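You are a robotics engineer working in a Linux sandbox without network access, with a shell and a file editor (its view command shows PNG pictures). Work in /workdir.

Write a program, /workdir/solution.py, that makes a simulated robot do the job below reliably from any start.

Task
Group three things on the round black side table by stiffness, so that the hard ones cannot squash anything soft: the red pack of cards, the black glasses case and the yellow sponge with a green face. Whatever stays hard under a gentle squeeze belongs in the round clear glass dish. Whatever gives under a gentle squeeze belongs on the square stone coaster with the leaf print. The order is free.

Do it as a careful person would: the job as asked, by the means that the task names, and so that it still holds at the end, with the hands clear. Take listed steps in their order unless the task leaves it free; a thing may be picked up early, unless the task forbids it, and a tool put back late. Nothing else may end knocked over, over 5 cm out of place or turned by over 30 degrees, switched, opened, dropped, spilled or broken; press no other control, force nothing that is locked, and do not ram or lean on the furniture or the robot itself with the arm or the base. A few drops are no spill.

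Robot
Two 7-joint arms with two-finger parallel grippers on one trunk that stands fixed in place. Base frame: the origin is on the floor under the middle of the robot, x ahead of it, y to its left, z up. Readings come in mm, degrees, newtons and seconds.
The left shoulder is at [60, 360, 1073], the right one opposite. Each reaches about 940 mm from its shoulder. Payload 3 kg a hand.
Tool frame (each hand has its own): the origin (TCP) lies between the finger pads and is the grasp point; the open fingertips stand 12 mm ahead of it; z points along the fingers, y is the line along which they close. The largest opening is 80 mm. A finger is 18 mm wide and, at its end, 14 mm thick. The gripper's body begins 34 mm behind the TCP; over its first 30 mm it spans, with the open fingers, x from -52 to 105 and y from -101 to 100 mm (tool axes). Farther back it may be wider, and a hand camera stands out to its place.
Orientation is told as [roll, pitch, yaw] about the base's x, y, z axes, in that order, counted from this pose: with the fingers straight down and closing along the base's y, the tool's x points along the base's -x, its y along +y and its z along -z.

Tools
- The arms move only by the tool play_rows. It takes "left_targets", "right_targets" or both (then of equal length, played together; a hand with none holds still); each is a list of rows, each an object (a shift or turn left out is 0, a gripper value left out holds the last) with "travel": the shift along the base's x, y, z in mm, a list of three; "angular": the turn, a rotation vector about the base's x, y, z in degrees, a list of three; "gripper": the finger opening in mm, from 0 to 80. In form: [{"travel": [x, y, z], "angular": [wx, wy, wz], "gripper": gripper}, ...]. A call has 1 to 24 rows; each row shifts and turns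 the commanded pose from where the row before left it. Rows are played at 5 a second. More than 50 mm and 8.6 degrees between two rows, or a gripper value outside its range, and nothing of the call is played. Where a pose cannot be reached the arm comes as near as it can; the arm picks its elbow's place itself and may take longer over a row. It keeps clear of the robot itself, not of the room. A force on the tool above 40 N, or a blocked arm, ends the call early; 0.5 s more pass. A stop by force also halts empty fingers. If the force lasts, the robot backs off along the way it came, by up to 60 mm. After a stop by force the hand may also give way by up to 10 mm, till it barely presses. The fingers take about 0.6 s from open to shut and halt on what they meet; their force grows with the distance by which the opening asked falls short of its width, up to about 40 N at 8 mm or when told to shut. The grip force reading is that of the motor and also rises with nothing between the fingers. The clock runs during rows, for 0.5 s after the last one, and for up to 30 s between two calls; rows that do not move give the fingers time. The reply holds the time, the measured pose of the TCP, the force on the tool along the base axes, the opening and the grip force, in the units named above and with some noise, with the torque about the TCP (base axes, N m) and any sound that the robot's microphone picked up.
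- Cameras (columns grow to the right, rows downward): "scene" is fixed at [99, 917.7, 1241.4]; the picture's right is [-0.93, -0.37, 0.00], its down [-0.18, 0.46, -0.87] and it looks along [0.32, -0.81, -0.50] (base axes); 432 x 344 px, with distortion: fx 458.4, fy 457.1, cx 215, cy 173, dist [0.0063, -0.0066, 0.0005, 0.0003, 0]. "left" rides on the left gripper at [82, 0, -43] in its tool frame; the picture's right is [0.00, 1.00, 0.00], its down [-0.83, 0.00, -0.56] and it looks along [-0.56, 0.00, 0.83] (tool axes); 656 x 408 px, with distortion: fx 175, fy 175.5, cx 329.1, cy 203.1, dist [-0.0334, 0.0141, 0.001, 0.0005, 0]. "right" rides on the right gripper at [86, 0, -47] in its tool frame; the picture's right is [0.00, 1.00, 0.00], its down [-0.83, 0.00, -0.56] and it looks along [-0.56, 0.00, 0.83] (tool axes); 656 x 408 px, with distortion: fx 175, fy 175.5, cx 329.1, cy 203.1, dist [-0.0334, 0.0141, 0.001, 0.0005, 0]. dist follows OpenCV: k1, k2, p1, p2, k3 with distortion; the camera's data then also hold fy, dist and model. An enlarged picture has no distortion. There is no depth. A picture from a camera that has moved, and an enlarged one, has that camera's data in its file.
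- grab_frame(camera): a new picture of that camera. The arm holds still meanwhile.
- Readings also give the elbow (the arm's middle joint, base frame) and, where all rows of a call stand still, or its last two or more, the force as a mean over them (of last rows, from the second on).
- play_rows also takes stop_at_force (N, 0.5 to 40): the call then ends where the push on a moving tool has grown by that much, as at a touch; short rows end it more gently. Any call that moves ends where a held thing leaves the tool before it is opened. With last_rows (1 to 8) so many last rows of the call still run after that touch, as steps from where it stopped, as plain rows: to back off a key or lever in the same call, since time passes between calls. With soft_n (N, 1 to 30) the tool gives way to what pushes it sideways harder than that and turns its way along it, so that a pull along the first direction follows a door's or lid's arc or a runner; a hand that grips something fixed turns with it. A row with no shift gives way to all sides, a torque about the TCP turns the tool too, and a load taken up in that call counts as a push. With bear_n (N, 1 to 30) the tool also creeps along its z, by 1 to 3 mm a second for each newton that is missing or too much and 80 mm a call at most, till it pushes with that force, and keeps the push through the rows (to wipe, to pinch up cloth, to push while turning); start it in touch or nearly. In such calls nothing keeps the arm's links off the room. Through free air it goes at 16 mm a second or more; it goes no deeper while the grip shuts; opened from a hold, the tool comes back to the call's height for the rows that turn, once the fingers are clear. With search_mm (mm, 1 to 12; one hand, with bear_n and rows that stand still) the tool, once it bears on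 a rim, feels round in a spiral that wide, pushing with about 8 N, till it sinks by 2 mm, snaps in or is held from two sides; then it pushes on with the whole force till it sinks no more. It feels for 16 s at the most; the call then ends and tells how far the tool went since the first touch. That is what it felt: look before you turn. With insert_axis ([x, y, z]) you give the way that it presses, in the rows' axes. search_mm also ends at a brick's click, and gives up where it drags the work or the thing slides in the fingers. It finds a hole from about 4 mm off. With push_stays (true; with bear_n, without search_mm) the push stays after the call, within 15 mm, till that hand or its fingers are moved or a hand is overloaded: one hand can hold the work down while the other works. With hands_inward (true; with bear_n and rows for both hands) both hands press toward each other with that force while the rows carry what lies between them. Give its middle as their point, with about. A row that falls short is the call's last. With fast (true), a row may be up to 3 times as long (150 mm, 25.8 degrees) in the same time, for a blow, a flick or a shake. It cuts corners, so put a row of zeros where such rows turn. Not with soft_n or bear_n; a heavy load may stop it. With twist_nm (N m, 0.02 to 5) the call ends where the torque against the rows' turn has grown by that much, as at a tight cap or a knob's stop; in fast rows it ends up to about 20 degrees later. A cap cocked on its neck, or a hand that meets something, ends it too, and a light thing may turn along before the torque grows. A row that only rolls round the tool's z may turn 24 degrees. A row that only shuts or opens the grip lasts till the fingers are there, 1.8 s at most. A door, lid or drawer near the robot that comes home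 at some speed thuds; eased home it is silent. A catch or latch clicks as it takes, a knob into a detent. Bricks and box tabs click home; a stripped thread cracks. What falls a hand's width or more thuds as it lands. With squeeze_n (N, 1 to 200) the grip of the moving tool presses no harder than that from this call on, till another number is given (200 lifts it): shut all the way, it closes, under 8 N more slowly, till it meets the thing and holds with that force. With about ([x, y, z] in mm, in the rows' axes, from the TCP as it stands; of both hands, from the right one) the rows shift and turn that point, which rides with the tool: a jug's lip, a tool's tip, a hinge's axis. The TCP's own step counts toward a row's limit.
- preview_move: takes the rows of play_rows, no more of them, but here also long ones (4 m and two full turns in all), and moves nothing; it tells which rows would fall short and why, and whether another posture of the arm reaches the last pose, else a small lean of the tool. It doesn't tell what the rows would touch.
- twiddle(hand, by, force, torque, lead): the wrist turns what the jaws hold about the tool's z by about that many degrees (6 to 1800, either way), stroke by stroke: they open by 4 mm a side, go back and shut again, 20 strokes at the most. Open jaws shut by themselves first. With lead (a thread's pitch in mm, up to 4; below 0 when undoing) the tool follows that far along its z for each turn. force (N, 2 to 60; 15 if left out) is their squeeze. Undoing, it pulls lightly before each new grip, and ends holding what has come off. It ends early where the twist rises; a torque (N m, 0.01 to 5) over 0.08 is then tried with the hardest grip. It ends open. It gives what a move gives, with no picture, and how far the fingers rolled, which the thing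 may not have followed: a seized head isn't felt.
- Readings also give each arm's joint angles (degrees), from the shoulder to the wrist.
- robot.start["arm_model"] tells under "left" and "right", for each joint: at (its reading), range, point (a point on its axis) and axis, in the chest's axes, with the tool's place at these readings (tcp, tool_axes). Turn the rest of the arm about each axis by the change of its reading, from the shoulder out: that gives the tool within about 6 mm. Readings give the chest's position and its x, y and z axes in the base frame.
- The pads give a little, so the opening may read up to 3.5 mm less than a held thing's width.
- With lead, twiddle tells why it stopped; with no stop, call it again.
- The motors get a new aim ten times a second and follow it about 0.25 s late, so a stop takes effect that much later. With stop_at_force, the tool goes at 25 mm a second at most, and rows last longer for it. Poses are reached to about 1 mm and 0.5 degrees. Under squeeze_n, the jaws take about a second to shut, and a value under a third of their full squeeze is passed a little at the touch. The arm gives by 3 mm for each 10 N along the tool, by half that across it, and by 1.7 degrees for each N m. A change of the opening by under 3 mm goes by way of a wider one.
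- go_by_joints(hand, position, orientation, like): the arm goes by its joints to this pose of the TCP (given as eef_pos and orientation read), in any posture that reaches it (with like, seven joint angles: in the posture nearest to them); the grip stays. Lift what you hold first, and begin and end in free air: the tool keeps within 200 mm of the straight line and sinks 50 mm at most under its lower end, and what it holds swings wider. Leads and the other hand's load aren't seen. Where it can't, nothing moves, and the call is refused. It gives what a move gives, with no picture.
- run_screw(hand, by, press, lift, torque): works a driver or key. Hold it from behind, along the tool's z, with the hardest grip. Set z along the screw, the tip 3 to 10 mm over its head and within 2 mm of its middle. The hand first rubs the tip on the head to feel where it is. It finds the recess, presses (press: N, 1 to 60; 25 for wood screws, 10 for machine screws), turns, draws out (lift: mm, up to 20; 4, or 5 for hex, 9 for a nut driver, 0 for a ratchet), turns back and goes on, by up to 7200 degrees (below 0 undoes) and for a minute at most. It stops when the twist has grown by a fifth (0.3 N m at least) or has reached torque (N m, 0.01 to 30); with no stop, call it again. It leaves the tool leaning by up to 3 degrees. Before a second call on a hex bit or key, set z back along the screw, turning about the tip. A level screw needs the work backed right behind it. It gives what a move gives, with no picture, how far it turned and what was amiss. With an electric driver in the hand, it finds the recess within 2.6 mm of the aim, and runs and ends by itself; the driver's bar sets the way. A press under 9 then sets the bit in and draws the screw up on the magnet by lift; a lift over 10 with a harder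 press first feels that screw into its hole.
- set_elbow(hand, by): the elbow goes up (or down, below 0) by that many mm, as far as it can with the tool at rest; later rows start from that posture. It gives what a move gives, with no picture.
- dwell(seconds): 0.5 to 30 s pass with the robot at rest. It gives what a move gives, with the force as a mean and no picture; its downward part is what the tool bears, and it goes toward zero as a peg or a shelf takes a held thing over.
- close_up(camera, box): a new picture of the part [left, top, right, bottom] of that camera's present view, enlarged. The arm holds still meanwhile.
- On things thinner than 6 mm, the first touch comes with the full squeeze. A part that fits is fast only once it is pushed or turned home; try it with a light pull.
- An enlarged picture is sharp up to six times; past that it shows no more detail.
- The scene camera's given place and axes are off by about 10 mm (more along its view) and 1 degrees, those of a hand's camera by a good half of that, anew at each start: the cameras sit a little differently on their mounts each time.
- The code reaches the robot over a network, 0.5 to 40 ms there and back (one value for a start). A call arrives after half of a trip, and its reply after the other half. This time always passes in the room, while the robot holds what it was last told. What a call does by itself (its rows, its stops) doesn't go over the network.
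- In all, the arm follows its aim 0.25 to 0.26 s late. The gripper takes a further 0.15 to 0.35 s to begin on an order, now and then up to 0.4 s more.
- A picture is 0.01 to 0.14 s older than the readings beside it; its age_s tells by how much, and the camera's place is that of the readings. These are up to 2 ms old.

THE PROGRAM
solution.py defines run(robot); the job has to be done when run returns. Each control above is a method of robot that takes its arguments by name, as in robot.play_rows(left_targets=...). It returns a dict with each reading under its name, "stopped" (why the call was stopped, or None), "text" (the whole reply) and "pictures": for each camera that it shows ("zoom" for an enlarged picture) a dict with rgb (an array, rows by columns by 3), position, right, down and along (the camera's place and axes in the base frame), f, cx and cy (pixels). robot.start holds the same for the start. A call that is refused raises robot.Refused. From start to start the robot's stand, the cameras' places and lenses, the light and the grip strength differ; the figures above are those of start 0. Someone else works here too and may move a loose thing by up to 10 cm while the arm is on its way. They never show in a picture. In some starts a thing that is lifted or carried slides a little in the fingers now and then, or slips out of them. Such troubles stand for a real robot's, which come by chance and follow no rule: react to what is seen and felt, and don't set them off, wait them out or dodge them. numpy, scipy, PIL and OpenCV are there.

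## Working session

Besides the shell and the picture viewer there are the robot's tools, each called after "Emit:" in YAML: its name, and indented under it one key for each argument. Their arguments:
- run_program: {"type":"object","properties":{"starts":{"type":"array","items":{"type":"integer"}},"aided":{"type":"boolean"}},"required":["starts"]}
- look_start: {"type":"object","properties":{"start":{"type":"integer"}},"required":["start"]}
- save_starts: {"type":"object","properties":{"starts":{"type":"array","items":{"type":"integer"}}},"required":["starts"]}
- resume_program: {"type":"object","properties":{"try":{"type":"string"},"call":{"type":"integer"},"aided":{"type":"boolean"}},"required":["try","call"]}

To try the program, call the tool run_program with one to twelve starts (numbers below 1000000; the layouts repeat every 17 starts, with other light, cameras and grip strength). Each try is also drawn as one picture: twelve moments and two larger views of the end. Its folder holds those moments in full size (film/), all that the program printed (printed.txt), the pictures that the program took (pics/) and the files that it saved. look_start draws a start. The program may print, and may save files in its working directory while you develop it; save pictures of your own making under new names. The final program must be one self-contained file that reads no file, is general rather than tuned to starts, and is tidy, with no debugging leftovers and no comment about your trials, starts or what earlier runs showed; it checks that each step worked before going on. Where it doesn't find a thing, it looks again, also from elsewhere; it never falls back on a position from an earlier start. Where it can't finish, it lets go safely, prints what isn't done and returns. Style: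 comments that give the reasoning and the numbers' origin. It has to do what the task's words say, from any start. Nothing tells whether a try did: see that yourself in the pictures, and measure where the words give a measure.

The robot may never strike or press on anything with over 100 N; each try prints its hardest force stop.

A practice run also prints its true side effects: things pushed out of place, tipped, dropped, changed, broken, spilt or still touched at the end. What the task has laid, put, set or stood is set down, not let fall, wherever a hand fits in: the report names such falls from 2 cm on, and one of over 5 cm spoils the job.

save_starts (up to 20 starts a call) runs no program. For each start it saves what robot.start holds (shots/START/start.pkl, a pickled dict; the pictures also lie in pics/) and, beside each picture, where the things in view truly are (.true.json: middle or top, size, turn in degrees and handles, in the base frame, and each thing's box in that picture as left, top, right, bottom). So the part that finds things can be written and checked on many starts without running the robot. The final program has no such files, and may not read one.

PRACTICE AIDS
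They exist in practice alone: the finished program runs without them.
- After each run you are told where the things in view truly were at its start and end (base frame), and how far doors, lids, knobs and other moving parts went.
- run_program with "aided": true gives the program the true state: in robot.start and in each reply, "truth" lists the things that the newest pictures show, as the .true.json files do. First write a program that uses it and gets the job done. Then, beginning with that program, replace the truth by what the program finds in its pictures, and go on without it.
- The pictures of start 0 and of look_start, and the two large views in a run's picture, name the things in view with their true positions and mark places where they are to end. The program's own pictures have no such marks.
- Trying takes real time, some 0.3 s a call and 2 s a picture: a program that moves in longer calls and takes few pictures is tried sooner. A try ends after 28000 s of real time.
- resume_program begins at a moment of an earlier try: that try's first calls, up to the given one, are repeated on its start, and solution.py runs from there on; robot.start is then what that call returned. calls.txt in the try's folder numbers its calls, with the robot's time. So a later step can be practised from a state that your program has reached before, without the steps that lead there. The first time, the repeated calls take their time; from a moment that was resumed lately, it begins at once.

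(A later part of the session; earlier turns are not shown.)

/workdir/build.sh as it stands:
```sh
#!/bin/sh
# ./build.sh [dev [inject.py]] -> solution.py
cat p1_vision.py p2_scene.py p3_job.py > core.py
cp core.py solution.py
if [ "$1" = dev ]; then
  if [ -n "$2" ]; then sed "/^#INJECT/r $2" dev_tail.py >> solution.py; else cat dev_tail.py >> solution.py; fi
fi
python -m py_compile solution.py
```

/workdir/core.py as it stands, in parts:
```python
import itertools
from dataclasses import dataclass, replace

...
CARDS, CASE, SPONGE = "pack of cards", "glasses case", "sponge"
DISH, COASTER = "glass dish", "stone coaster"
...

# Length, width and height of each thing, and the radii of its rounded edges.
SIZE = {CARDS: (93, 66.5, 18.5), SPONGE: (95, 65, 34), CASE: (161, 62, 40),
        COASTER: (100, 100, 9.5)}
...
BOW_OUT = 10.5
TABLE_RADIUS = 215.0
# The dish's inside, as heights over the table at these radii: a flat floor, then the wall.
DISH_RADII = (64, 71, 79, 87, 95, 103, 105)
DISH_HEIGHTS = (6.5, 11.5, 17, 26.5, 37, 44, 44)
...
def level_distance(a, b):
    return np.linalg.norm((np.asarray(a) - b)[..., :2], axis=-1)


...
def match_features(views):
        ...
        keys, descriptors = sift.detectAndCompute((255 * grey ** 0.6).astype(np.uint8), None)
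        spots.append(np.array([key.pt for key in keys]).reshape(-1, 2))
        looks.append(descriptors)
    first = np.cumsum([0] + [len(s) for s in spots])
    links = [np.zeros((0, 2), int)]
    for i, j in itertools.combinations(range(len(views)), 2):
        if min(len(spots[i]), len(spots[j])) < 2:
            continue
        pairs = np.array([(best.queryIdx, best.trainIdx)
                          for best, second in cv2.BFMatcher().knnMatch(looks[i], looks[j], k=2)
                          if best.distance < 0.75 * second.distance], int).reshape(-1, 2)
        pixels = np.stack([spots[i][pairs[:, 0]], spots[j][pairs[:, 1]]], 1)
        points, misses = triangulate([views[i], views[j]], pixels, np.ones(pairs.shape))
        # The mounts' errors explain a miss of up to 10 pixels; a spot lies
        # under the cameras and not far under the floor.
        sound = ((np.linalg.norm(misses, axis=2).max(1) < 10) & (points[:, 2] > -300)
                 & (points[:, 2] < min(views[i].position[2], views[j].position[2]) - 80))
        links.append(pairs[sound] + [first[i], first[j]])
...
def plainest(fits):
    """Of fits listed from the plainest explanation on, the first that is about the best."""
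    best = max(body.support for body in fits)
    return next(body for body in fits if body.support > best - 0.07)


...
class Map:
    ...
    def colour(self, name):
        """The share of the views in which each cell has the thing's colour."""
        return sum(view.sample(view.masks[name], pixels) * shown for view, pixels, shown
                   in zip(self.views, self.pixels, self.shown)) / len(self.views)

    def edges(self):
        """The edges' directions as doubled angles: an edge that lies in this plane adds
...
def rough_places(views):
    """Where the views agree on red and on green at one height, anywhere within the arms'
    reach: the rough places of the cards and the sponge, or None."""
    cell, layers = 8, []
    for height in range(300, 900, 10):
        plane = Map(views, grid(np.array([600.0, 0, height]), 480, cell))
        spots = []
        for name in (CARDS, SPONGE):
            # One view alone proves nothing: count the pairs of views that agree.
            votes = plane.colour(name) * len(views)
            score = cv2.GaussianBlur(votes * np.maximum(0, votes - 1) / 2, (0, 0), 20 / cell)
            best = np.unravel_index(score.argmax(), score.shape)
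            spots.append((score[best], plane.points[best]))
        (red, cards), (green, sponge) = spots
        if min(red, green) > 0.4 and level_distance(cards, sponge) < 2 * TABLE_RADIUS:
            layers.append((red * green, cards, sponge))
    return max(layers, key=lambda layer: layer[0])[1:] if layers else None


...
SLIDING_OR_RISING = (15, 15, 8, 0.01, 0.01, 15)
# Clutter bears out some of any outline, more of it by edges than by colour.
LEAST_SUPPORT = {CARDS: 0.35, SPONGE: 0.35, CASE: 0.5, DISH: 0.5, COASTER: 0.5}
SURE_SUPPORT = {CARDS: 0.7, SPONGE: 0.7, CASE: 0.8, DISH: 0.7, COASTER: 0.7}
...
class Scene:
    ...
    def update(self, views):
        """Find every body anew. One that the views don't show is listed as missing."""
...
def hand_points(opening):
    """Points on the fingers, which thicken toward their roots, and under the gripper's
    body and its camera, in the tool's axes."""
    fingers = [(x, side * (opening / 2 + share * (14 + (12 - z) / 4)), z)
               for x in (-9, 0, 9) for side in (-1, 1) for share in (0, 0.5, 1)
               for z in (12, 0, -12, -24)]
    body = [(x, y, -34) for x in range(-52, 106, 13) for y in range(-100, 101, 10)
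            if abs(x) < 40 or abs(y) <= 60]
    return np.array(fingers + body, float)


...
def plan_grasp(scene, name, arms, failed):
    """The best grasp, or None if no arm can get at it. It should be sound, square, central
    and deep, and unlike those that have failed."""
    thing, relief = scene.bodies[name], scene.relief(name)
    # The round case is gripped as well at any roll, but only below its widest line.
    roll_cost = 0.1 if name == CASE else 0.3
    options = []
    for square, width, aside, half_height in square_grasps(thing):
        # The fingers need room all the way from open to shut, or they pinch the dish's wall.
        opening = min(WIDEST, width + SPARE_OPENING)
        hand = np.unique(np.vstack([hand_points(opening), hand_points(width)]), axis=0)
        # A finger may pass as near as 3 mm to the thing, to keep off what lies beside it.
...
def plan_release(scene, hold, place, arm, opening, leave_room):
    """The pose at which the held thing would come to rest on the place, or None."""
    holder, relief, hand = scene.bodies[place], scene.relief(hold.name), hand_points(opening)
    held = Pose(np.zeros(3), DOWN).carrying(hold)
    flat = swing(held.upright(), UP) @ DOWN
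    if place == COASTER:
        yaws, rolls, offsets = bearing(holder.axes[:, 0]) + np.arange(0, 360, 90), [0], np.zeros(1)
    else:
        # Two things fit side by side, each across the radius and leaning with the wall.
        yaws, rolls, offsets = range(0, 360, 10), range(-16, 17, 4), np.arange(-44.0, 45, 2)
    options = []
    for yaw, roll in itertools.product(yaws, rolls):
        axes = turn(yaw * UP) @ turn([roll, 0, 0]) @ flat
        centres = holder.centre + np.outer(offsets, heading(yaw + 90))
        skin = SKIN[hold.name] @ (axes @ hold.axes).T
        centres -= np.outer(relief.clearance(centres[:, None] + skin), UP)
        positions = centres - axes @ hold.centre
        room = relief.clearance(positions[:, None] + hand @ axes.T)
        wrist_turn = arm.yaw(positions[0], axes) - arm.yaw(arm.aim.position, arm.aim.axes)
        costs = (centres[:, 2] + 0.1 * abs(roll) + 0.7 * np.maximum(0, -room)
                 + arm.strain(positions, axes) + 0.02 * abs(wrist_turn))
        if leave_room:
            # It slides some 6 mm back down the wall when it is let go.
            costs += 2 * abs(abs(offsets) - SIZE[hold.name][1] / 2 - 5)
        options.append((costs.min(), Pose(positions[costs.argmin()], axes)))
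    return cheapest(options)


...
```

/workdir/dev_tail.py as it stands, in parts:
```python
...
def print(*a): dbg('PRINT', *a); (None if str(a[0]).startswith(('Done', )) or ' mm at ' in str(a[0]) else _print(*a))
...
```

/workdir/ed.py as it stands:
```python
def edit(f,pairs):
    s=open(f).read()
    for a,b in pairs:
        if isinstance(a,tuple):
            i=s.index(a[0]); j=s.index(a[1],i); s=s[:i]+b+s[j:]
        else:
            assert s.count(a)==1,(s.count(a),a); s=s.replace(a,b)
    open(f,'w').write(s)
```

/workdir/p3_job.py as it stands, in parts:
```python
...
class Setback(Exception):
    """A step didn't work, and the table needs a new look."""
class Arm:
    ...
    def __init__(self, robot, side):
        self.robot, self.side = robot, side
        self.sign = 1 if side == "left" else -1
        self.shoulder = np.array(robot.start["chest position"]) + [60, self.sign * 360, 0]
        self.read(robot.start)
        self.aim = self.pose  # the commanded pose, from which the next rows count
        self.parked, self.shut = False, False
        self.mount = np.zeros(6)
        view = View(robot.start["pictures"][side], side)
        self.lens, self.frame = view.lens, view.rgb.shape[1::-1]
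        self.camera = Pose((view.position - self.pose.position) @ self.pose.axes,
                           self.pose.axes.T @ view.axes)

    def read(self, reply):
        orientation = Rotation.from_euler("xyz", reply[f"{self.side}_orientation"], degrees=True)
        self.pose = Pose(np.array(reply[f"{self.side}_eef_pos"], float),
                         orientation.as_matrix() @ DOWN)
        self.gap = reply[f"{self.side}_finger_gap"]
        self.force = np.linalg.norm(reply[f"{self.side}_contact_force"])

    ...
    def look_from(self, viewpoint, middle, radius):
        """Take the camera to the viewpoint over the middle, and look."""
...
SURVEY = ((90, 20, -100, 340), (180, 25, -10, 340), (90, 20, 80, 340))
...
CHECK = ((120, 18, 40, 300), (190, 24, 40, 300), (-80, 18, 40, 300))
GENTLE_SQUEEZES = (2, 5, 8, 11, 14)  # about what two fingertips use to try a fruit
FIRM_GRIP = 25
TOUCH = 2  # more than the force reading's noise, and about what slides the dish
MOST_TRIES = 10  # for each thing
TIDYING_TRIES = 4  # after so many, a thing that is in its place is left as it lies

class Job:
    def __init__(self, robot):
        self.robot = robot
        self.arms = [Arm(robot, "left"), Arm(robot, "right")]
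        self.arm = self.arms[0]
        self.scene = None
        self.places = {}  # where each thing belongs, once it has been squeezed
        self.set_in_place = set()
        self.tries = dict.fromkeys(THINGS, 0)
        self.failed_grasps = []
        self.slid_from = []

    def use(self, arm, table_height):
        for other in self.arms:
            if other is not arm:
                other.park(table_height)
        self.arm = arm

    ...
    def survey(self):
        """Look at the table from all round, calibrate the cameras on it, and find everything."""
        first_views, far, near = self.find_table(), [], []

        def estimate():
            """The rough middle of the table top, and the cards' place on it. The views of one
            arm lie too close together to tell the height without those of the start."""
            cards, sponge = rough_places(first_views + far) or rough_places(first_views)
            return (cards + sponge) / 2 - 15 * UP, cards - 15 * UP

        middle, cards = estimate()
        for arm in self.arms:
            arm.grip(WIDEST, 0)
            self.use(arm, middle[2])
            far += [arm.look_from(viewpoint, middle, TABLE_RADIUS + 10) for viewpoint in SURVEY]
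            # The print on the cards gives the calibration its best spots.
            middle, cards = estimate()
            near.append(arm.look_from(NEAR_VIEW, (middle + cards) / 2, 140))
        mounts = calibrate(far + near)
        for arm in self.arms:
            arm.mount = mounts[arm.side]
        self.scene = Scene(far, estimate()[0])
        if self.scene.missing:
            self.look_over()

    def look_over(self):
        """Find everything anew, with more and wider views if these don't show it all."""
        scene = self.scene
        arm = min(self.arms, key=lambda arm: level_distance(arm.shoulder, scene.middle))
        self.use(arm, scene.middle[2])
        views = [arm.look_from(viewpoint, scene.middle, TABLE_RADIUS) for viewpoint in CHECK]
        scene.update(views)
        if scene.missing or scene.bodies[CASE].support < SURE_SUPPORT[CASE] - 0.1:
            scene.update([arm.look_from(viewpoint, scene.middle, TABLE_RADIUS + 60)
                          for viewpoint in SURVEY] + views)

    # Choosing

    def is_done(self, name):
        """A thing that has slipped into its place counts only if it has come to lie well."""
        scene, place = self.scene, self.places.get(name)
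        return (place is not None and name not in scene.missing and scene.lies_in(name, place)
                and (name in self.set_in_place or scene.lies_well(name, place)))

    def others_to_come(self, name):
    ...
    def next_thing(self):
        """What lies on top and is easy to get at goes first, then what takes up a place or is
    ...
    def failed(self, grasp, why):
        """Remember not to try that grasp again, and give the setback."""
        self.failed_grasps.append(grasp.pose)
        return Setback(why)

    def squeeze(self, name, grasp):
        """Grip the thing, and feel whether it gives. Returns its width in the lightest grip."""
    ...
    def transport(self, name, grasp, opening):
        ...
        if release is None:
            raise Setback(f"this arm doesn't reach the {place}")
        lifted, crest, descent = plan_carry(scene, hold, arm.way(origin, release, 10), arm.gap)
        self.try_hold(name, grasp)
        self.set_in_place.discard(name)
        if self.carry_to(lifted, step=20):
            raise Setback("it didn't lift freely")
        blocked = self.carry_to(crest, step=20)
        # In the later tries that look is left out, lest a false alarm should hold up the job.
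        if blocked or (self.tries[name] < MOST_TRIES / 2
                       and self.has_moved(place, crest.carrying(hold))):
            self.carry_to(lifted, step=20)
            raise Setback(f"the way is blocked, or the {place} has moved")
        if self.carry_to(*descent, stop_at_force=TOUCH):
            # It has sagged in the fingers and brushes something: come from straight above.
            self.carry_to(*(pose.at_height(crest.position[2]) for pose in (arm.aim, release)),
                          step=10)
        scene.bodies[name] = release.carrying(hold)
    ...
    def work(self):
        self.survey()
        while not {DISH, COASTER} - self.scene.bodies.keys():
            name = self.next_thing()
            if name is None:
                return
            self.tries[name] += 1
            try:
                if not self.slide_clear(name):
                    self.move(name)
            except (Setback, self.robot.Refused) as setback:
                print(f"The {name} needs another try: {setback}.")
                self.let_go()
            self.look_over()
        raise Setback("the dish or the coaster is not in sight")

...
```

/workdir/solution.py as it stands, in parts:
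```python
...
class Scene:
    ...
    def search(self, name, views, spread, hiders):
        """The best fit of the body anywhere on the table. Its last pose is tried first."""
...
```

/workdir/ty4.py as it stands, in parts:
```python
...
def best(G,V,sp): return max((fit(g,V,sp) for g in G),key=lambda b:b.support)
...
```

View /workdir/v/a.png

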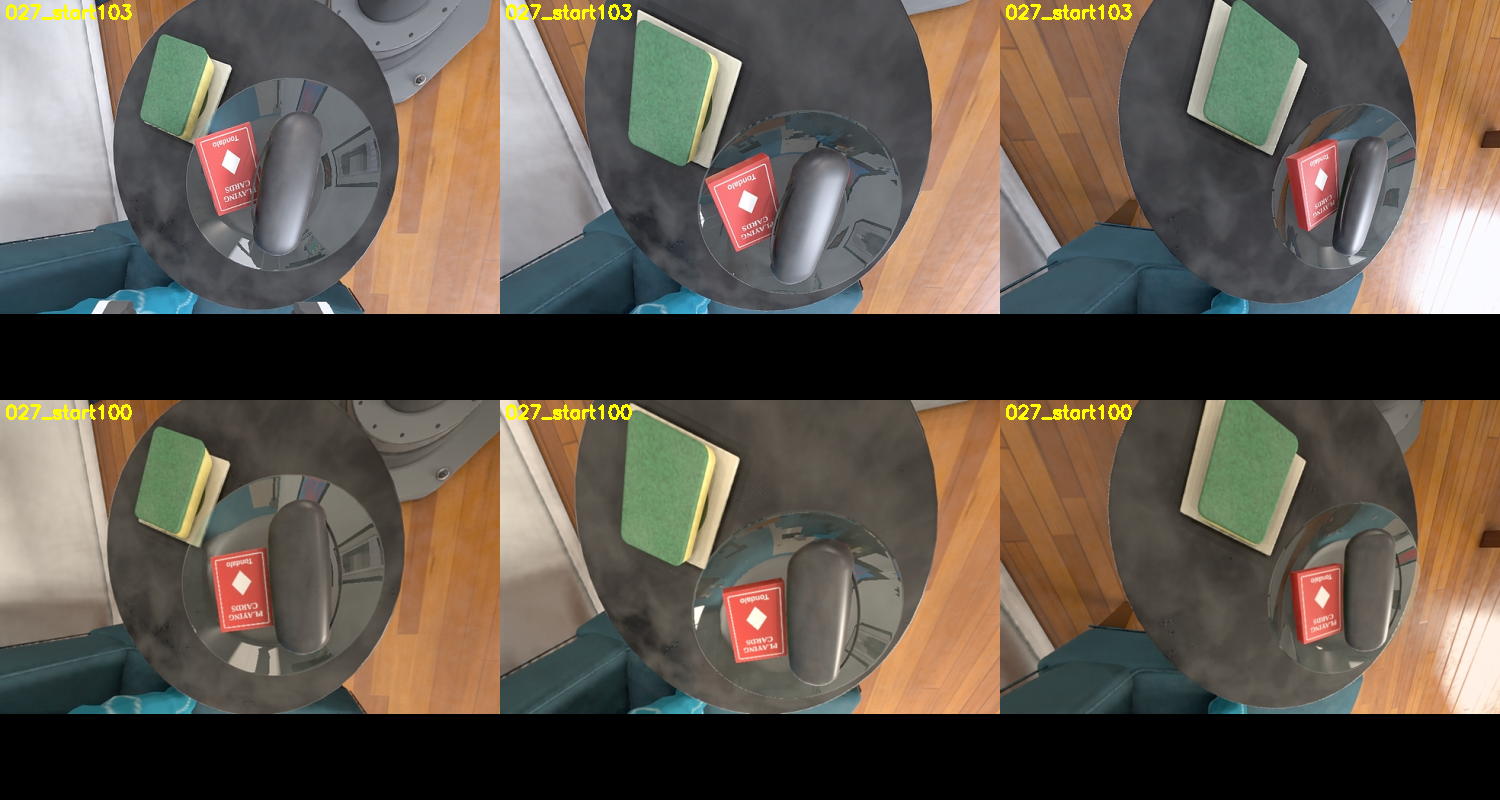

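```bash
cd /workdir && cat > e5.py <<'E'
from ed import edit
import re
edit('p1_vision.py',[
('''import itertools
from dataclasses''','''"""Sort the cards, the glasses case and the sponge by how they answer a gentle squeeze.

The hand cameras look at the side table from all round and are calibrated on what they see.
A model of each thing, of the dish and of the coaster is fitted to its outlines in the pictures.
Each thing is then gripped with a growing force: if the fingers keep closing it goes on the
coaster, else into the dish. It is carried low and lowered till it touches. After every move the
table is looked over anew, and the next step follows from that: so a thing that has slipped or
has been moved is simply taken again from where it lies.
"""
import itertools
from dataclasses'''),
('''# Length, width and height of each thing, and the radii of its rounded edges.
''','''# Length, width and height of each thing, as measured by the cameras and between
# the fingers, and the radii of its rounded edges.
'''),
('''TABLE_RADIUS = 215.0
# The dish's inside, as heights over the table at these radii: a flat floor, then the wall.
''','''TABLE_RADIUS = 215.0
# The dish's inside, as measured heights over the table at these radii: a flat floor, then the wall.
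'''),
('''        pairs = np.array([(best.queryIdx, best.trainIdx)
''','''        pairs = np.array([(best.queryIdx, best.trainIdx)  # by Lowe's ratio test
'''),
('''    """Of fits listed from the plainest explanation on, the first that is about the best."""
''','''    """Of fits listed from the plainest explanation on, the first that is about the best:
    more freedom always wins a few hundredths of support from the grain alone."""
'''),
('''    """Where the views agree on red and on green at one height, anywhere within the arms'
    reach: the rough places of the cards and the sponge, or None."""
''','''    """Where the views agree on red and on green at one height, from a low table's to a high
    one's and anywhere within the arms' reach: the rough places of the cards and the sponge,
    or None."""
'''),
])
edit('p2_scene.py',[
('''# Clutter bears out some of any outline, more of it by edges than by colour.
''','''# The share of an outline that must be borne out for a fit to count, and for the search to stop.
# Clutter bears out some of any outline, more of it by edges than by colour.
'''),
('''    """Points on the fingers, which thicken toward their roots, and under the gripper's
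    body and its camera, in the tool's axes."""''','''    """Points on the fingers, which thicken toward their roots, and under the gripper's
    body and its camera, in the tool's axes. The sizes are the robot's given ones."""'''),
('''    """The best grasp, or None if no arm can get at it. It should be sound, square, central
    and deep, and unlike those that have failed."""''','''    """The best grasp, or None if no arm can get at it. It should be sound, square, central
    and deep, and unlike those that have failed. Each degree or mm costs by how much it weakens
    the grip, and any sound grasp beats nearly any other."""'''),
('''    """The pose at which the held thing would come to rest on the place, or None."""''',
'''    """The pose at which the held thing would come to rest on the place, or None. The lowest
    rest is the best, if the opening fingers have room there."""'''),
])
edit('p3_job.py',[
('''        self.shoulder = np.array(robot.start["chest position"]) + [60, self.sign * 360, 0]
''','''        # The shoulders sit 60 mm ahead of the chest and 360 mm to its sides.
        self.shoulder = np.array(robot.start["chest position"]) + [60, self.sign * 360, 0]
'''),
('''FIRM_GRIP = 25
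''','''FIRM_GRIP = 25  # only for what has stayed hard: ten times the weight of such a thing, or more
'''),
(('    def look_over(self)','    # Choosing'),
'''    def look_over(self):
        """Find everything anew. If a thing isn't found, or the dim case only doubtfully,
        add wider views from other sides, and then those of the other hand."""
        scene, views = self.scene, []
        near, far = sorted(self.arms, key=lambda arm: level_distance(arm.shoulder, scene.middle))
        for arm, viewpoints, margin in ((near, CHECK, 0), (near, SURVEY, 60), (far, SURVEY, 60)):
            self.use(arm, scene.middle[2])
            views += [arm.look_from(viewpoint, scene.middle, TABLE_RADIUS + margin)
                      for viewpoint in viewpoints]
            scene.update(views)
            if not scene.missing and scene.bodies[CASE].support > SURE_SUPPORT[CASE] - 0.1:
                return

'''),
('''        while not {DISH, COASTER} - self.scene.bodies.keys():
            name = self.next_thing()
            if name is None:
                return
''','''        if DISH not in self.scene.bodies or COASTER not in self.scene.bodies:
            raise Setback("the dish or the coaster is not in sight")
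        for name in iter(self.next_thing, None):
'''),
('''            self.look_over()
        raise Setback("the dish or the coaster is not in sight")
''','''            self.look_over()
'''),
('''        # In the later tries that look is left out, lest a false alarm should hold up the job.
''','''        # After many attempts the look is left out, lest a false alarm should hold up the job.
'''),
('needs another try','needs another attempt'),
])
s=open('p3_job.py').read()
s=s.replace('MOST_TRIES','MOST_ATTEMPTS').replace('TIDYING_TRIES','TIDYING_ATTEMPTS').replace('self.tries','self.attempts')
open('p3_job.py','w').write(s)
E
python e5.py && ./build.sh && awk 'length>100' core.py; python -m pyflakes solution.py 2>&1 | head; sed -n '/^# -* the arms/,$p' solution.py
```

```text
python3.13: No module named pyflakes
# ------------------------------------------------------------------ the arms

class Setback(Exception):
    """A step didn't work, and the table needs a new look."""


class Arm:
    """One arm with its gripper and camera."""

    def __init__(self, robot, side):
        self.robot, self.side = robot, side
        self.sign = 1 if side == "left" else -1
        # The shoulders sit 60 mm ahead of the chest and 360 mm to its sides.
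        self.shoulder = np.array(robot.start["chest position"]) + [60, self.sign * 360, 0]
        self.read(robot.start)
        self.aim = self.pose  # the commanded pose, from which the next rows count
        self.parked, self.shut = False, False
        self.mount = np.zeros(6)
        view = View(robot.start["pictures"][side], side)
        self.lens, self.frame = view.lens, view.rgb.shape[1::-1]
        self.camera = Pose((view.position - self.pose.position) @ self.pose.axes,
                           self.pose.axes.T @ view.axes)

    def read(self, reply):
        orientation = Rotation.from_euler("xyz", reply[f"{self.side}_orientation"], degrees=True)
        self.pose = Pose(np.array(reply[f"{self.side}_eef_pos"], float),
                         orientation.as_matrix() @ DOWN)
        self.gap = reply[f"{self.side}_finger_gap"]
        self.force = np.linalg.norm(reply[f"{self.side}_contact_force"])

    def easiest_yaw(self, position):
        """The yaw at which the last joint is in the middle of its range of -209 to 119."""
        return bearing(position - self.shoulder) - self.sign * 45

    def yaw(self, position, axes):
        """The tool's yaw, counted the way round that the last joint allows."""
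        yaw = bearing(-swing(axes[:, 2], -UP) @ axes[:, 0])
        easiest = self.easiest_yaw(position)
        return easiest + (yaw - easiest + 180) % 360 - 180

    def strain(self, positions, axes):
        """A cost for poses near the end of the reach or of the wrist's turn; infinite beyond.
        The wrist lies 207 mm behind the TCP and 88 mm to the side, and gets 700 mm from
        the shoulder. The last joint keeps 12 degrees off its stops."""
        to_shoulder = self.shoulder - (positions - 207 * axes[:, 2])
        along = to_shoulder @ axes[:, 2]
        reach = np.hypot(along, np.sqrt((to_shoulder ** 2).sum(1) - along ** 2) - 88)
        twist = abs(self.yaw(positions[0], axes) - self.easiest_yaw(positions[0]))
        return np.where((reach > 700) | (twist > 152), np.inf,
                        0.005 * reach + 0.05 * np.maximum(0, reach - 660) + 0.005 * twist)

    def play(self, rows, **options):
        reply = self.robot.play_rows(**{f"{self.side}_targets": rows}, **options)
        self.read(reply)
        if reply["stopped"]:
            self.aim = self.pose
        return reply["stopped"]

    def way(self, start, goal, step):
        """The poses on the straight way to the goal, at most so many mm apart."""
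        ends = (start, goal)
        yaws = [self.yaw(pose.position, pose.axes) for pose in ends]
        leans = [turn_between(np.eye(3), swing(-UP, pose.axes[:, 2])) for pose in ends]
        length = np.linalg.norm(goal.position - start.position)
        angle = abs(yaws[1] - yaws[0]) + np.linalg.norm(leans[1] - leans[0])
        count = int(max(length / step, angle / 8)) + 2  # a row may turn by 8.6 degrees
        return [Pose(position, turn(lean) @ turn(yaw * UP) @ DOWN) for position, lean, yaw
                in zip(np.linspace(start.position, goal.position, count),
                       np.linspace(*leans, count), np.linspace(*yaws, count))]

    def go(self, *goals, step=40, **options):
        """Go straight from goal to goal by so many mm a row; gives why it stopped, if it did."""
        self.parked = False
        poses = [self.aim]
        for goal in goals:
            poses += self.way(poses[-1], goal, step)[1:]
        rows = [{"travel": (b.position - a.position).tolist(),
                 "angular": turn_between(a.axes, b.axes).tolist()}
                for a, b in zip(poses, poses[1:])]
        for first in range(0, len(rows), 23):
            stopped = self.play(rows[first:first + 23] + [{}], **options)  # and a row to settle
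            if stopped:
                return stopped
        # Each move ends up to 1 mm off its aim by chance, so the reading is half believed.
        # A move that fell short leaves the aim where the tool is.
        goal = goals[-1]
        belief = 0.5 if self.pose.differs_from(goal) < 4 else 1.0
        self.aim = Pose(goal.position + belief * (self.pose.position - goal.position),
                        turn(belief * turn_between(goal.axes, self.pose.axes)) @ goal.axes)
        return None

    def grip(self, opening, seconds, **options):
        """Open or shut the fingers, give them that much time, and give the gap."""
        self.shut = opening == 0
        rows = [{"gripper": opening}] + [{}] * round(5 * seconds)
        if self.play(rows, **options):  # a thing that slides away from the first pad ends a call
            self.play(rows, **options)
        return self.gap

    def look(self, middle, radius):
        """An enlarged picture of the level circle round the middle."""
        ring = middle + radius * heading(np.arange(0, 360, 20))
        seen = ((ring - self.pose.position) @ self.pose.axes - self.camera.position
                ) @ self.camera.axes @ self.lens.T
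        pixels = np.clip(seen[:, :2] / np.maximum(seen[:, 2:], 1), 0, self.frame)
        box = [int(edge) for edge in (*pixels.min(0), *pixels.max(0))]
        reply = self.robot.close_up(camera=self.side, box=box)
        return View(reply["pictures"]["zoom"], self.side, self.mount)

    def look_around(self):
        """The camera's whole picture."""
        reply = self.robot.grab_frame(camera=self.side)
        return View(reply["pictures"][self.side], self.side, self.mount)

    def look_from(self, viewpoint, middle, radius):
        """Take the camera to the viewpoint over the middle, and look."""
        azimuth, slant, yaw, distance = np.multiply(viewpoint, (self.sign, 1, self.sign, 1))
        lean = turn(slant * heading(azimuth + 90))
        # Pitched by 18 degrees, the camera sees the whole table clear of its own fingers.
        axes = lean @ turn(yaw * UP) @ turn([0, 18, 0]) @ DOWN
        goal = Pose(middle + distance * lean[:, 2] - axes @ self.camera.position, axes)
        if distance < 300:  # so near, a rough guess of the table's height may be too rough
            self.go(goal.moved((300 - distance) * lean[:, 2]))
            self.go(goal, stop_at_force=2 * TOUCH)
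        else:
            self.go(goal)
        return self.look(middle, radius)

    def park(self, table_height):
        """Wait well above the table and out of the other arm's way, with the camera turned to
        the table. Nearer to the shoulder than 500 mm, the first and third joints would come
        into line and let the posture stray."""
        if not self.parked:
            axes = turn(-self.sign * 90 * UP) @ turn([0, -25, 0]) @ DOWN
            self.go(Pose(self.shoulder + [500, 0, 0], axes).at_height(table_height + 315))
            self.parked = True


# ------------------------------------------------------------------- the job

# Viewpoints, as the camera's azimuth from the table, its slant from upright, the tool's yaw
# and the distance; the right arm mirrors them. Views from opposite sides tell heights. One place
# seen with the wrist turned half round, and a near view, tell how the camera sits on its mount.
SURVEY = ((90, 20, -100, 340), (180, 25, -10, 340), (90, 20, 80, 340))
NEAR_VIEW = (-90, 15, 70, 200)
CHECK = ((120, 18, 40, 300), (190, 24, 40, 300), (-80, 18, 40, 300))

GENTLE_SQUEEZES = (2, 5, 8, 11, 14)  # about what two fingertips use to try a fruit
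FIRM_GRIP = 25  # only for what has stayed hard: ten times the weight of such a thing, or more
TOUCH = 2  # more than the force reading's noise, and about what slides the dish
MOST_ATTEMPTS = 10  # for each thing
TIDYING_ATTEMPTS = 4  # after so many, a thing that is in its place is left as it lies


class Job:
    def __init__(self, robot):
        self.robot = robot
        self.arms = [Arm(robot, "left"), Arm(robot, "right")]
        self.scene = None
        self.places = {}  # where each thing belongs, once it has been squeezed
        self.set_in_place = set()
        self.attempts = dict.fromkeys(THINGS, 0)
        self.failed_grasps = []
        self.slid_from = []

    def use(self, arm, table_height):
        for other in self.arms:
            if other is not arm:
                other.park(table_height)
        self.arm = arm

    # Looking

    def find_table(self):
        """Views that show the cards and the sponge: those of the start, else more."""
        views = [View(picture, camera) for camera, picture in self.robot.start["pictures"].items()]
        for arm, ahead in itertools.product(self.arms, (400, 600)):
            if rough_places(views):
                break
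            # From shoulder height, turned so that the camera looks outward and inward in turn.
            axes = turn(arm.sign * (500 - ahead) * 0.6 * UP) @ turn([0, 20, 0]) @ DOWN
            arm.go(Pose(np.array([ahead, arm.sign * 200, arm.shoulder[2] - 80]), axes))
            views.append(arm.look_around())
        if not rough_places(views):
            raise Setback("the things are not in sight")
        return views

    def survey(self):
        """Look at the table from all round, calibrate the cameras on it, and find everything."""
        first_views, far, near = self.find_table(), [], []

        def estimate():
            """The rough middle of the table top, and the cards' place on it. The views of one
            arm lie too close together to tell the height without those of the start."""
            cards, sponge = rough_places(first_views + far) or rough_places(first_views)
            return (cards + sponge) / 2 - 15 * UP, cards - 15 * UP

        middle, cards = estimate()
        for arm in self.arms:
            arm.grip(WIDEST, 0)
            self.use(arm, middle[2])
            far += [arm.look_from(viewpoint, middle, TABLE_RADIUS + 10) for viewpoint in SURVEY]
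            # The print on the cards gives the calibration its best spots.
            middle, cards = estimate()
            near.append(arm.look_from(NEAR_VIEW, (middle + cards) / 2, 140))
        mounts = calibrate(far + near)
        for arm in self.arms:
            arm.mount = mounts[arm.side]
        self.scene = Scene(far, estimate()[0])
        if self.scene.missing:
            self.look_over()

    def look_over(self):
        """Find everything anew. If a thing isn't found, or the dim case only doubtfully,
        add wider views from other sides, and then those of the other hand."""
        scene, views = self.scene, []
        near, far = sorted(self.arms, key=lambda arm: level_distance(arm.shoulder, scene.middle))
        for arm, viewpoints, margin in ((near, CHECK, 0), (near, SURVEY, 60), (far, SURVEY, 60)):
            self.use(arm, scene.middle[2])
            views += [arm.look_from(viewpoint, scene.middle, TABLE_RADIUS + margin)
                      for viewpoint in viewpoints]
            scene.update(views)
            if not scene.missing and scene.bodies[CASE].support > SURE_SUPPORT[CASE] - 0.1:
                return

    # Choosing

    def is_done(self, name):
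        """A thing that has slipped into its place counts only if it has come to lie well."""
        scene, place = self.scene, self.places.get(name)
        return (place is not None and name not in scene.missing and scene.lies_in(name, place)
                and (name in self.set_in_place or scene.lies_well(name, place)))

    def others_to_come(self, name):
        """Whether another thing may still have to go into the dish."""
        return any(self.places.get(other, DISH) == DISH and not self.is_done(other)
                   and other not in self.scene.missing for other in THINGS if other != name)

    def needs_moving(self, name):
        scene = self.scene
        if name in scene.missing or self.attempts[name] >= MOST_ATTEMPTS:
            return False
        if not self.is_done(name):
            return True
        if self.attempts[name] >= TIDYING_ATTEMPTS or scene.is_covered(name):
            return False
        place = self.places[name]
        crowding = place == DISH and self.others_to_come(name) and not scene.leaves_room(name)
        if not crowding and scene.lies_well(name, place):
            return False
        return self.has_sound_grasp(name)  # else tidiness isn't worth the risk of a drop

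    def has_sound_grasp(self, name):
        """Whether there is one by the plan, and two grasps haven't failed where the thing lies."""
        grasp = plan_grasp(self.scene, name, self.arms, self.failed_grasps)
        failures = sum(level_distance(pose.position, self.scene.bodies[name].centre) < 35
                       for pose in self.failed_grasps)
        return grasp is not None and grasp.sound and failures < 2

    def slide_for(self, name):
        """The plan to slide the thing clear, unless two slides have left it where it lies."""
        centre = self.scene.bodies[name].centre
        if sum(level_distance(spot, centre) < 12 for spot in self.slid_from) >= 2:
            return None
        return plan_slide(self.scene, name, self.arms)

    def next_thing(self):
        """What lies on top and is easy to get at goes first, then what takes up a place or is
        known to be soft. Of the rest the thinnest is next: the fingers can set a thick thing
        beside a thin one, but not the reverse."""
        scene = self.scene

        def rank(name):
            easy = self.has_sound_grasp(name) or self.slide_for(name)
            urgent = (scene.lies_in(name, DISH) or scene.lies_in(name, COASTER)
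                      or self.places.get(name) == COASTER)
            return (scene.is_covered(name), not easy, self.attempts[name] > MOST_ATTEMPTS / 2,
                    not urgent, SIZE[name][2])

        return min(filter(self.needs_moving, THINGS), default=None, key=rank)

    # Handling

    def above_all(self):
        """The height of the TCP at which the fingertips, 12 mm ahead, pass over everything."""
        return self.scene.relief().heights.max() + 12 + HEADROOM

    def slide_clear(self, name):
        """If the thing lies too close to another for a sound grasp, slide it to a free spot.
        Tells whether that was tried."""
        scene = self.scene
        plan = None if self.has_sound_grasp(name) else self.slide_for(name)
        if plan is None:
            return False
        print(f"The {name} lies too tight to grip: sliding it clear.")
        self.slid_from.append(scene.bodies[name].centre)
        arm, touch, end = plan
        self.use(arm, scene.middle[2])
        arm.go(touch.at_height(self.above_all() + 70))
        arm.grip(SLIDING_GAP, 0.6)
        arm.go(touch.at_height(self.above_all()))
        # The rubber pads hold better than the table does, so a light press is enough.
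        if arm.go(touch.moved(-10 * UP), step=4, stop_at_force=TOUCH):
            arm.go(end.moved(arm.aim.position - touch.position), step=4, bear_n=2.5 * TOUCH)
        arm.go(arm.aim.at_height(self.above_all() + 30), step=10)
        arm.grip(WIDEST, 0.6)
        return True

    def approach(self, name):
        """Bring the open fingers round the thing, with a last look from just above it."""
        scene, arms, hover = self.scene, self.arms, None
        for _ in range(4):
            grasp = plan_grasp(scene, name, arms, self.failed_grasps)
            if grasp is None:
                raise Setback("no arm can get at it")
            arm, pose, arms = grasp.arm, grasp.pose, [grasp.arm]
            back = max(45, (self.above_all() - pose.position[2]) / -pose.axes[2, 2])
            last, hover = hover, pose.moved(-back * pose.axes[:, 2])
            self.use(arm, scene.middle[2])
            if last is None:
                arm.go(hover.at_height(self.above_all() + 70))
            if arm.go(hover) or arm.pose.differs_from(hover) > 6:
                raise self.failed(grasp, "the arm didn't get there")
            if last is not None and hover.differs_from(last) < 10:
                break
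            thing = scene.bodies[name]
            others = [body for body in scene.bodies.values()
                      if body.name in THINGS and body.centre[2] > thing.centre[2]]
            seen = fit(thing, [arm.look(thing.centre, 105)], SLIDING, others)
            if seen.support < LEAST_SUPPORT[name] or level_distance(seen.centre, thing.centre) > 15:
                raise Setback("it isn't where it was seen")
            scene.bodies[name] = seen
        if grasp.opening < WIDEST:
            arm.grip(grasp.opening, 0.6)
        if arm.go(pose, stop_at_force=2 * TOUCH):
            if np.linalg.norm(arm.pose.position - pose.position) > 4:
                raise self.failed(grasp, "the fingers met something on the way down")
            arm.go(arm.aim.moved(-2 * pose.axes[:, 2]))  # so that they don't drag as they shut
        return grasp

    def failed(self, grasp, why):
        """Remember not to try that grasp again, and give the setback."""
        self.failed_grasps.append(grasp.pose)
        return Setback(why)

    def squeeze(self, name, grasp):
        """Grip the thing, and feel whether it gives. Returns its width in the lightest grip."""
        arm, width = self.arm, grasp.width
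        gaps = [arm.grip(0, 1, squeeze_n=GENTLE_SQUEEZES[0])]
        # The round case may roll between the pads, and then has any width down to its height.
        least, most = (SIZE[CASE][2] - 5, WIDEST - 2) if name == CASE else (width - 14, width + 5)
        if not least < gaps[0] < most:
            raise self.failed(grasp, f"the fingers closed to {gaps[0]:.0f} mm, not {width:.0f}")
        # One step proves nothing: a hard thing may settle between the pads, and the first touch
        # may dent a soft one ahead of the next step. So squeeze on till two steps in a row and
        # the width agree. The pads alone give under 1 mm a step, and 3.5 mm at the most.
        for force in GENTLE_SQUEEZES[1:]:
            gaps.append(arm.grip(0, 1, squeeze_n=force))
            if arm.force > 3 * TOUCH:  # pads on a slanted face drive the thing down and aside
                raise self.failed(grasp, "the grip wedges")
            signs = [*(np.diff(gaps[-3:]) < -1.5), gaps[-1] < min(width, SIZE[name][1]) - 7]
            if len(signs) == 3 and len(set(signs)) == 1:
                break
        else:
            if any(signs[:2]) and name not in self.places:
                raise self.failed(grasp, "the squeeze was unclear")
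        if name not in self.places:
            self.places[name] = COASTER if all(signs) else DISH
            print(f"The {name} {'gives' if all(signs) else 'stays hard'}: {gaps[0]:.0f} mm at "
                  f"{GENTLE_SQUEEZES[0]} N, {gaps[-1]:.0f} mm at {force} N.")
        if self.places[name] == DISH:
            arm.grip(0, 0.6, squeeze_n=FIRM_GRIP)
        return gaps[0]

    def carry_to(self, *goals, **options):
        """Move with a thing in the fingers, which shut as soon as it leaves them."""
        gap = self.arm.gap
        stopped = self.arm.go(*goals, **options)
        if self.arm.gap < 0.6 * gap or "left the tool" in (stopped or ""):
            raise Setback("it slipped out of the fingers")
        return stopped

    def has_moved(self, place, held):
        """Whether the waiting hand's camera shows the place clearly somewhere else. If the
        working hand hides it, the last sight of it stands, and the touch will tell."""
        scene, last = self.scene, self.scene.bodies[place]
        watcher = next(arm for arm in self.arms if arm is not self.arm)
        views = [watcher.look(last.centre, DISH_RADIUS + 100)]
        hiders = [held] + [body for name, body in scene.bodies.items()
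                           if name in THINGS and name != held.name]
        there = fit(last, views, SLIDING, hiders)
        best = scene.search(place, views, SLIDING, hiders)
        # One slanting view is good to some 12 mm, and must be clearly better than clutter.
        return (level_distance(best.centre, last.centre) > 15
                and best.support > max(LEAST_SUPPORT[place], there.support) + 0.12)

    def try_hold(self, name, grasp):
        """Take the thing's weight before lifting it high: a hard thing that is
        held too near its top creeps out of the fingers, and the gap shrinks."""
        arm, gap = self.arm, self.arm.gap
        stopped = arm.go(arm.aim.moved(12 * UP), step=6)
        if stopped or arm.gap < (gap - 3 if self.places[name] == DISH else 0.6 * gap):
            raise self.failed(grasp, "the grip didn't hold")

    def transport(self, name, grasp, opening):
        """Carry the gripped thing over its place; gives the pose at which it should rest."""
        arm, scene, place = self.arm, self.scene, self.places[name]
        origin, thing = arm.aim, scene.bodies[name]
        # The shutting pads have turned the thing square to them.
        axes = origin.axes.T @ thing.axes
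        across = axes[:, abs(axes[1]).argmax()]
        if name == CASE:  # the gap tells which way it has rolled
            across = axes[:, 1 if arm.gap > np.mean(SIZE[CASE][1:]) else 2]
        hold = replace(thing, centre=(thing.centre - origin.position) @ origin.axes,
                       axes=swing(across, np.copysign([0, 1.0, 0], across[1])) @ axes)
        leave_room = place == DISH and self.others_to_come(name) and not any(
            self.is_done(other) and self.places[other] == DISH for other in THINGS if other != name)
        release = plan_release(scene, hold, place, arm, opening, leave_room)
        if release is None:
            raise Setback(f"this arm doesn't reach the {place}")
        lifted, crest, descent = plan_carry(scene, hold, arm.way(origin, release, 10), arm.gap)
        self.try_hold(name, grasp)
        self.set_in_place.discard(name)
        if self.carry_to(lifted, step=20):
            raise Setback("it didn't lift freely")
        blocked = self.carry_to(crest, step=20)
        # After many attempts the look is left out, lest a false alarm should hold up the job.
        if blocked or (self.attempts[name] < MOST_ATTEMPTS / 2
                       and self.has_moved(place, crest.carrying(hold))):
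            self.carry_to(lifted, step=20)
            raise Setback(f"the way is blocked, or the {place} has moved")
        if self.carry_to(*descent, stop_at_force=TOUCH):
            # It has sagged in the fingers and brushes something: come from straight above.
            self.carry_to(*(pose.at_height(crest.position[2]) for pose in (arm.aim, release)),
                          step=10)
        scene.bodies[name] = release.carrying(hold)
        return release

    def set_down(self, release):
        """Lower the thing till it rests."""
        lowest = release.at_height(self.scene.middle[2])
        self.carry_to(lowest, step=4, stop_at_force=TOUCH)
        if self.arm.pose.position[2] > release.position[2] + 12:
            # It hangs lower or askew in the fingers, or has caught on an edge: ease it home.
            self.carry_to(release, step=4, stop_at_force=3 * TOUCH)

    def withdraw(self, opening, seconds):
        """Open the fingers, and draw them back slowly enough not to take anything along.
        They are well open before they are high enough for a thing to fall far."""
        arm = self.arm
        arm.grip(opening, seconds)
        back = -arm.aim.axes[:, 2]
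        arm.go(arm.aim.moved(12 * back), step=10)
        if opening < WIDEST:
            arm.grip(min(WIDEST, opening + SPARE_OPENING / 2), 0.4)
        arm.go(arm.aim.moved(38 * back), step=10)
        arm.go(arm.aim.at_height(max(arm.aim.position[2], self.scene.middle[2] + 130)))
        if arm.gap < WIDEST - 1:
            arm.grip(WIDEST, 0.4)

    def let_go(self):
        """After a setback: leave whatever is still in the fingers on what lies below, and rise."""
        arm = self.arm
        arm.play([{}] * 8)  # time for fingers that have lost their thing to shut
        if arm.shut and arm.gap > 2:
            arm.go(arm.aim.at_height(self.scene.middle[2]), step=4, stop_at_force=TOUCH)
            self.withdraw(min(WIDEST, arm.gap + SPARE_OPENING), 2)
        else:
            self.withdraw(np.clip(arm.gap, 0, WIDEST), 0)

    def move(self, name):
        grasp = self.approach(name)
        gap = self.squeeze(name, grasp)
        # A soft thing needs the fingers wide open, and time to swell back, or it rides up on
        # them. Beside a hard one they open only a little, to keep off the dish's wall.
        soft = self.places[name] == COASTER
        opening = WIDEST if soft else min(WIDEST, gap + 8)
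        self.set_down(self.transport(name, grasp, opening))
        self.withdraw(opening, 2 if soft else 0.4)
        self.set_in_place.add(name)

    def work(self):
        self.survey()
        if DISH not in self.scene.bodies or COASTER not in self.scene.bodies:
            raise Setback("the dish or the coaster is not in sight")
        for name in iter(self.next_thing, None):
            self.attempts[name] += 1
            try:
                if not self.slide_clear(name):
                    self.move(name)
            except (Setback, self.robot.Refused) as setback:
                print(f"The {name} needs another attempt: {setback}.")
                self.let_go()
            self.look_over()

    def report(self):
        for name in THINGS:
            if self.scene is None or name in self.scene.missing:
                print(f"NOT DONE: the {name} is not in sight; it may be hidden or off the table.")
            elif not self.is_done(name):
                print(f"NOT DONE: the {name} does not rest in its place.")
            else:
                how = "was set down" if name in self.set_in_place else "slipped, but lies well"
                print(f"Done: the {name} {how} in its place, the {self.places[name]}.")


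def run(robot):
    job = Job(robot)
    try:
        job.work()
    except Exception as trouble:  # whatever it is, nothing may be left in the fingers
        print(f"Stopping: {trouble}.")
        if job.scene is not None:
            job.let_go()
    if job.scene is not None:
        for arm in job.arms:
            arm.park(job.scene.middle[2])
    job.report()
```

```bash
cd /workdir && python - <<'E'
from ed import edit
edit('p3_job.py',[("FIRM_GRIP = 25  # only for what has stayed hard: ten times the weight of such a thing, or more","FIRM_GRIP = 25  # only for what has stayed hard: some twenty times its weight")])
E
./build.sh && python - <<'E'
import ast,re
s=open('/workdir/solution.py').read(); t=ast.parse(s)
names=set()
for n in ast.walk(t):
    if isinstance(n,(ast.FunctionDef,ast.ClassDef)): names.add(n.name)
    elif isinstance(n,ast.Name) and isinstance(n.ctx,ast.Store): names.add(n.id)
    elif isinstance(n,ast.Attribute) and isinstance(n.ctx,ast.Store): names.add(n.attr)
    elif isinstance(n,ast.alias): names.add((n.asname or n.name))
print([n for n in names if len(re.findall(r'\b'+n+r'\b',s))<2])
print(len(s.splitlines()), [l for l in s.splitlines() if re.search(r'open\(|truth|pickle|trial|earlier|debug',l)])
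E
awk 'length>100' solution.py
```

```text
[]
1483 []
```

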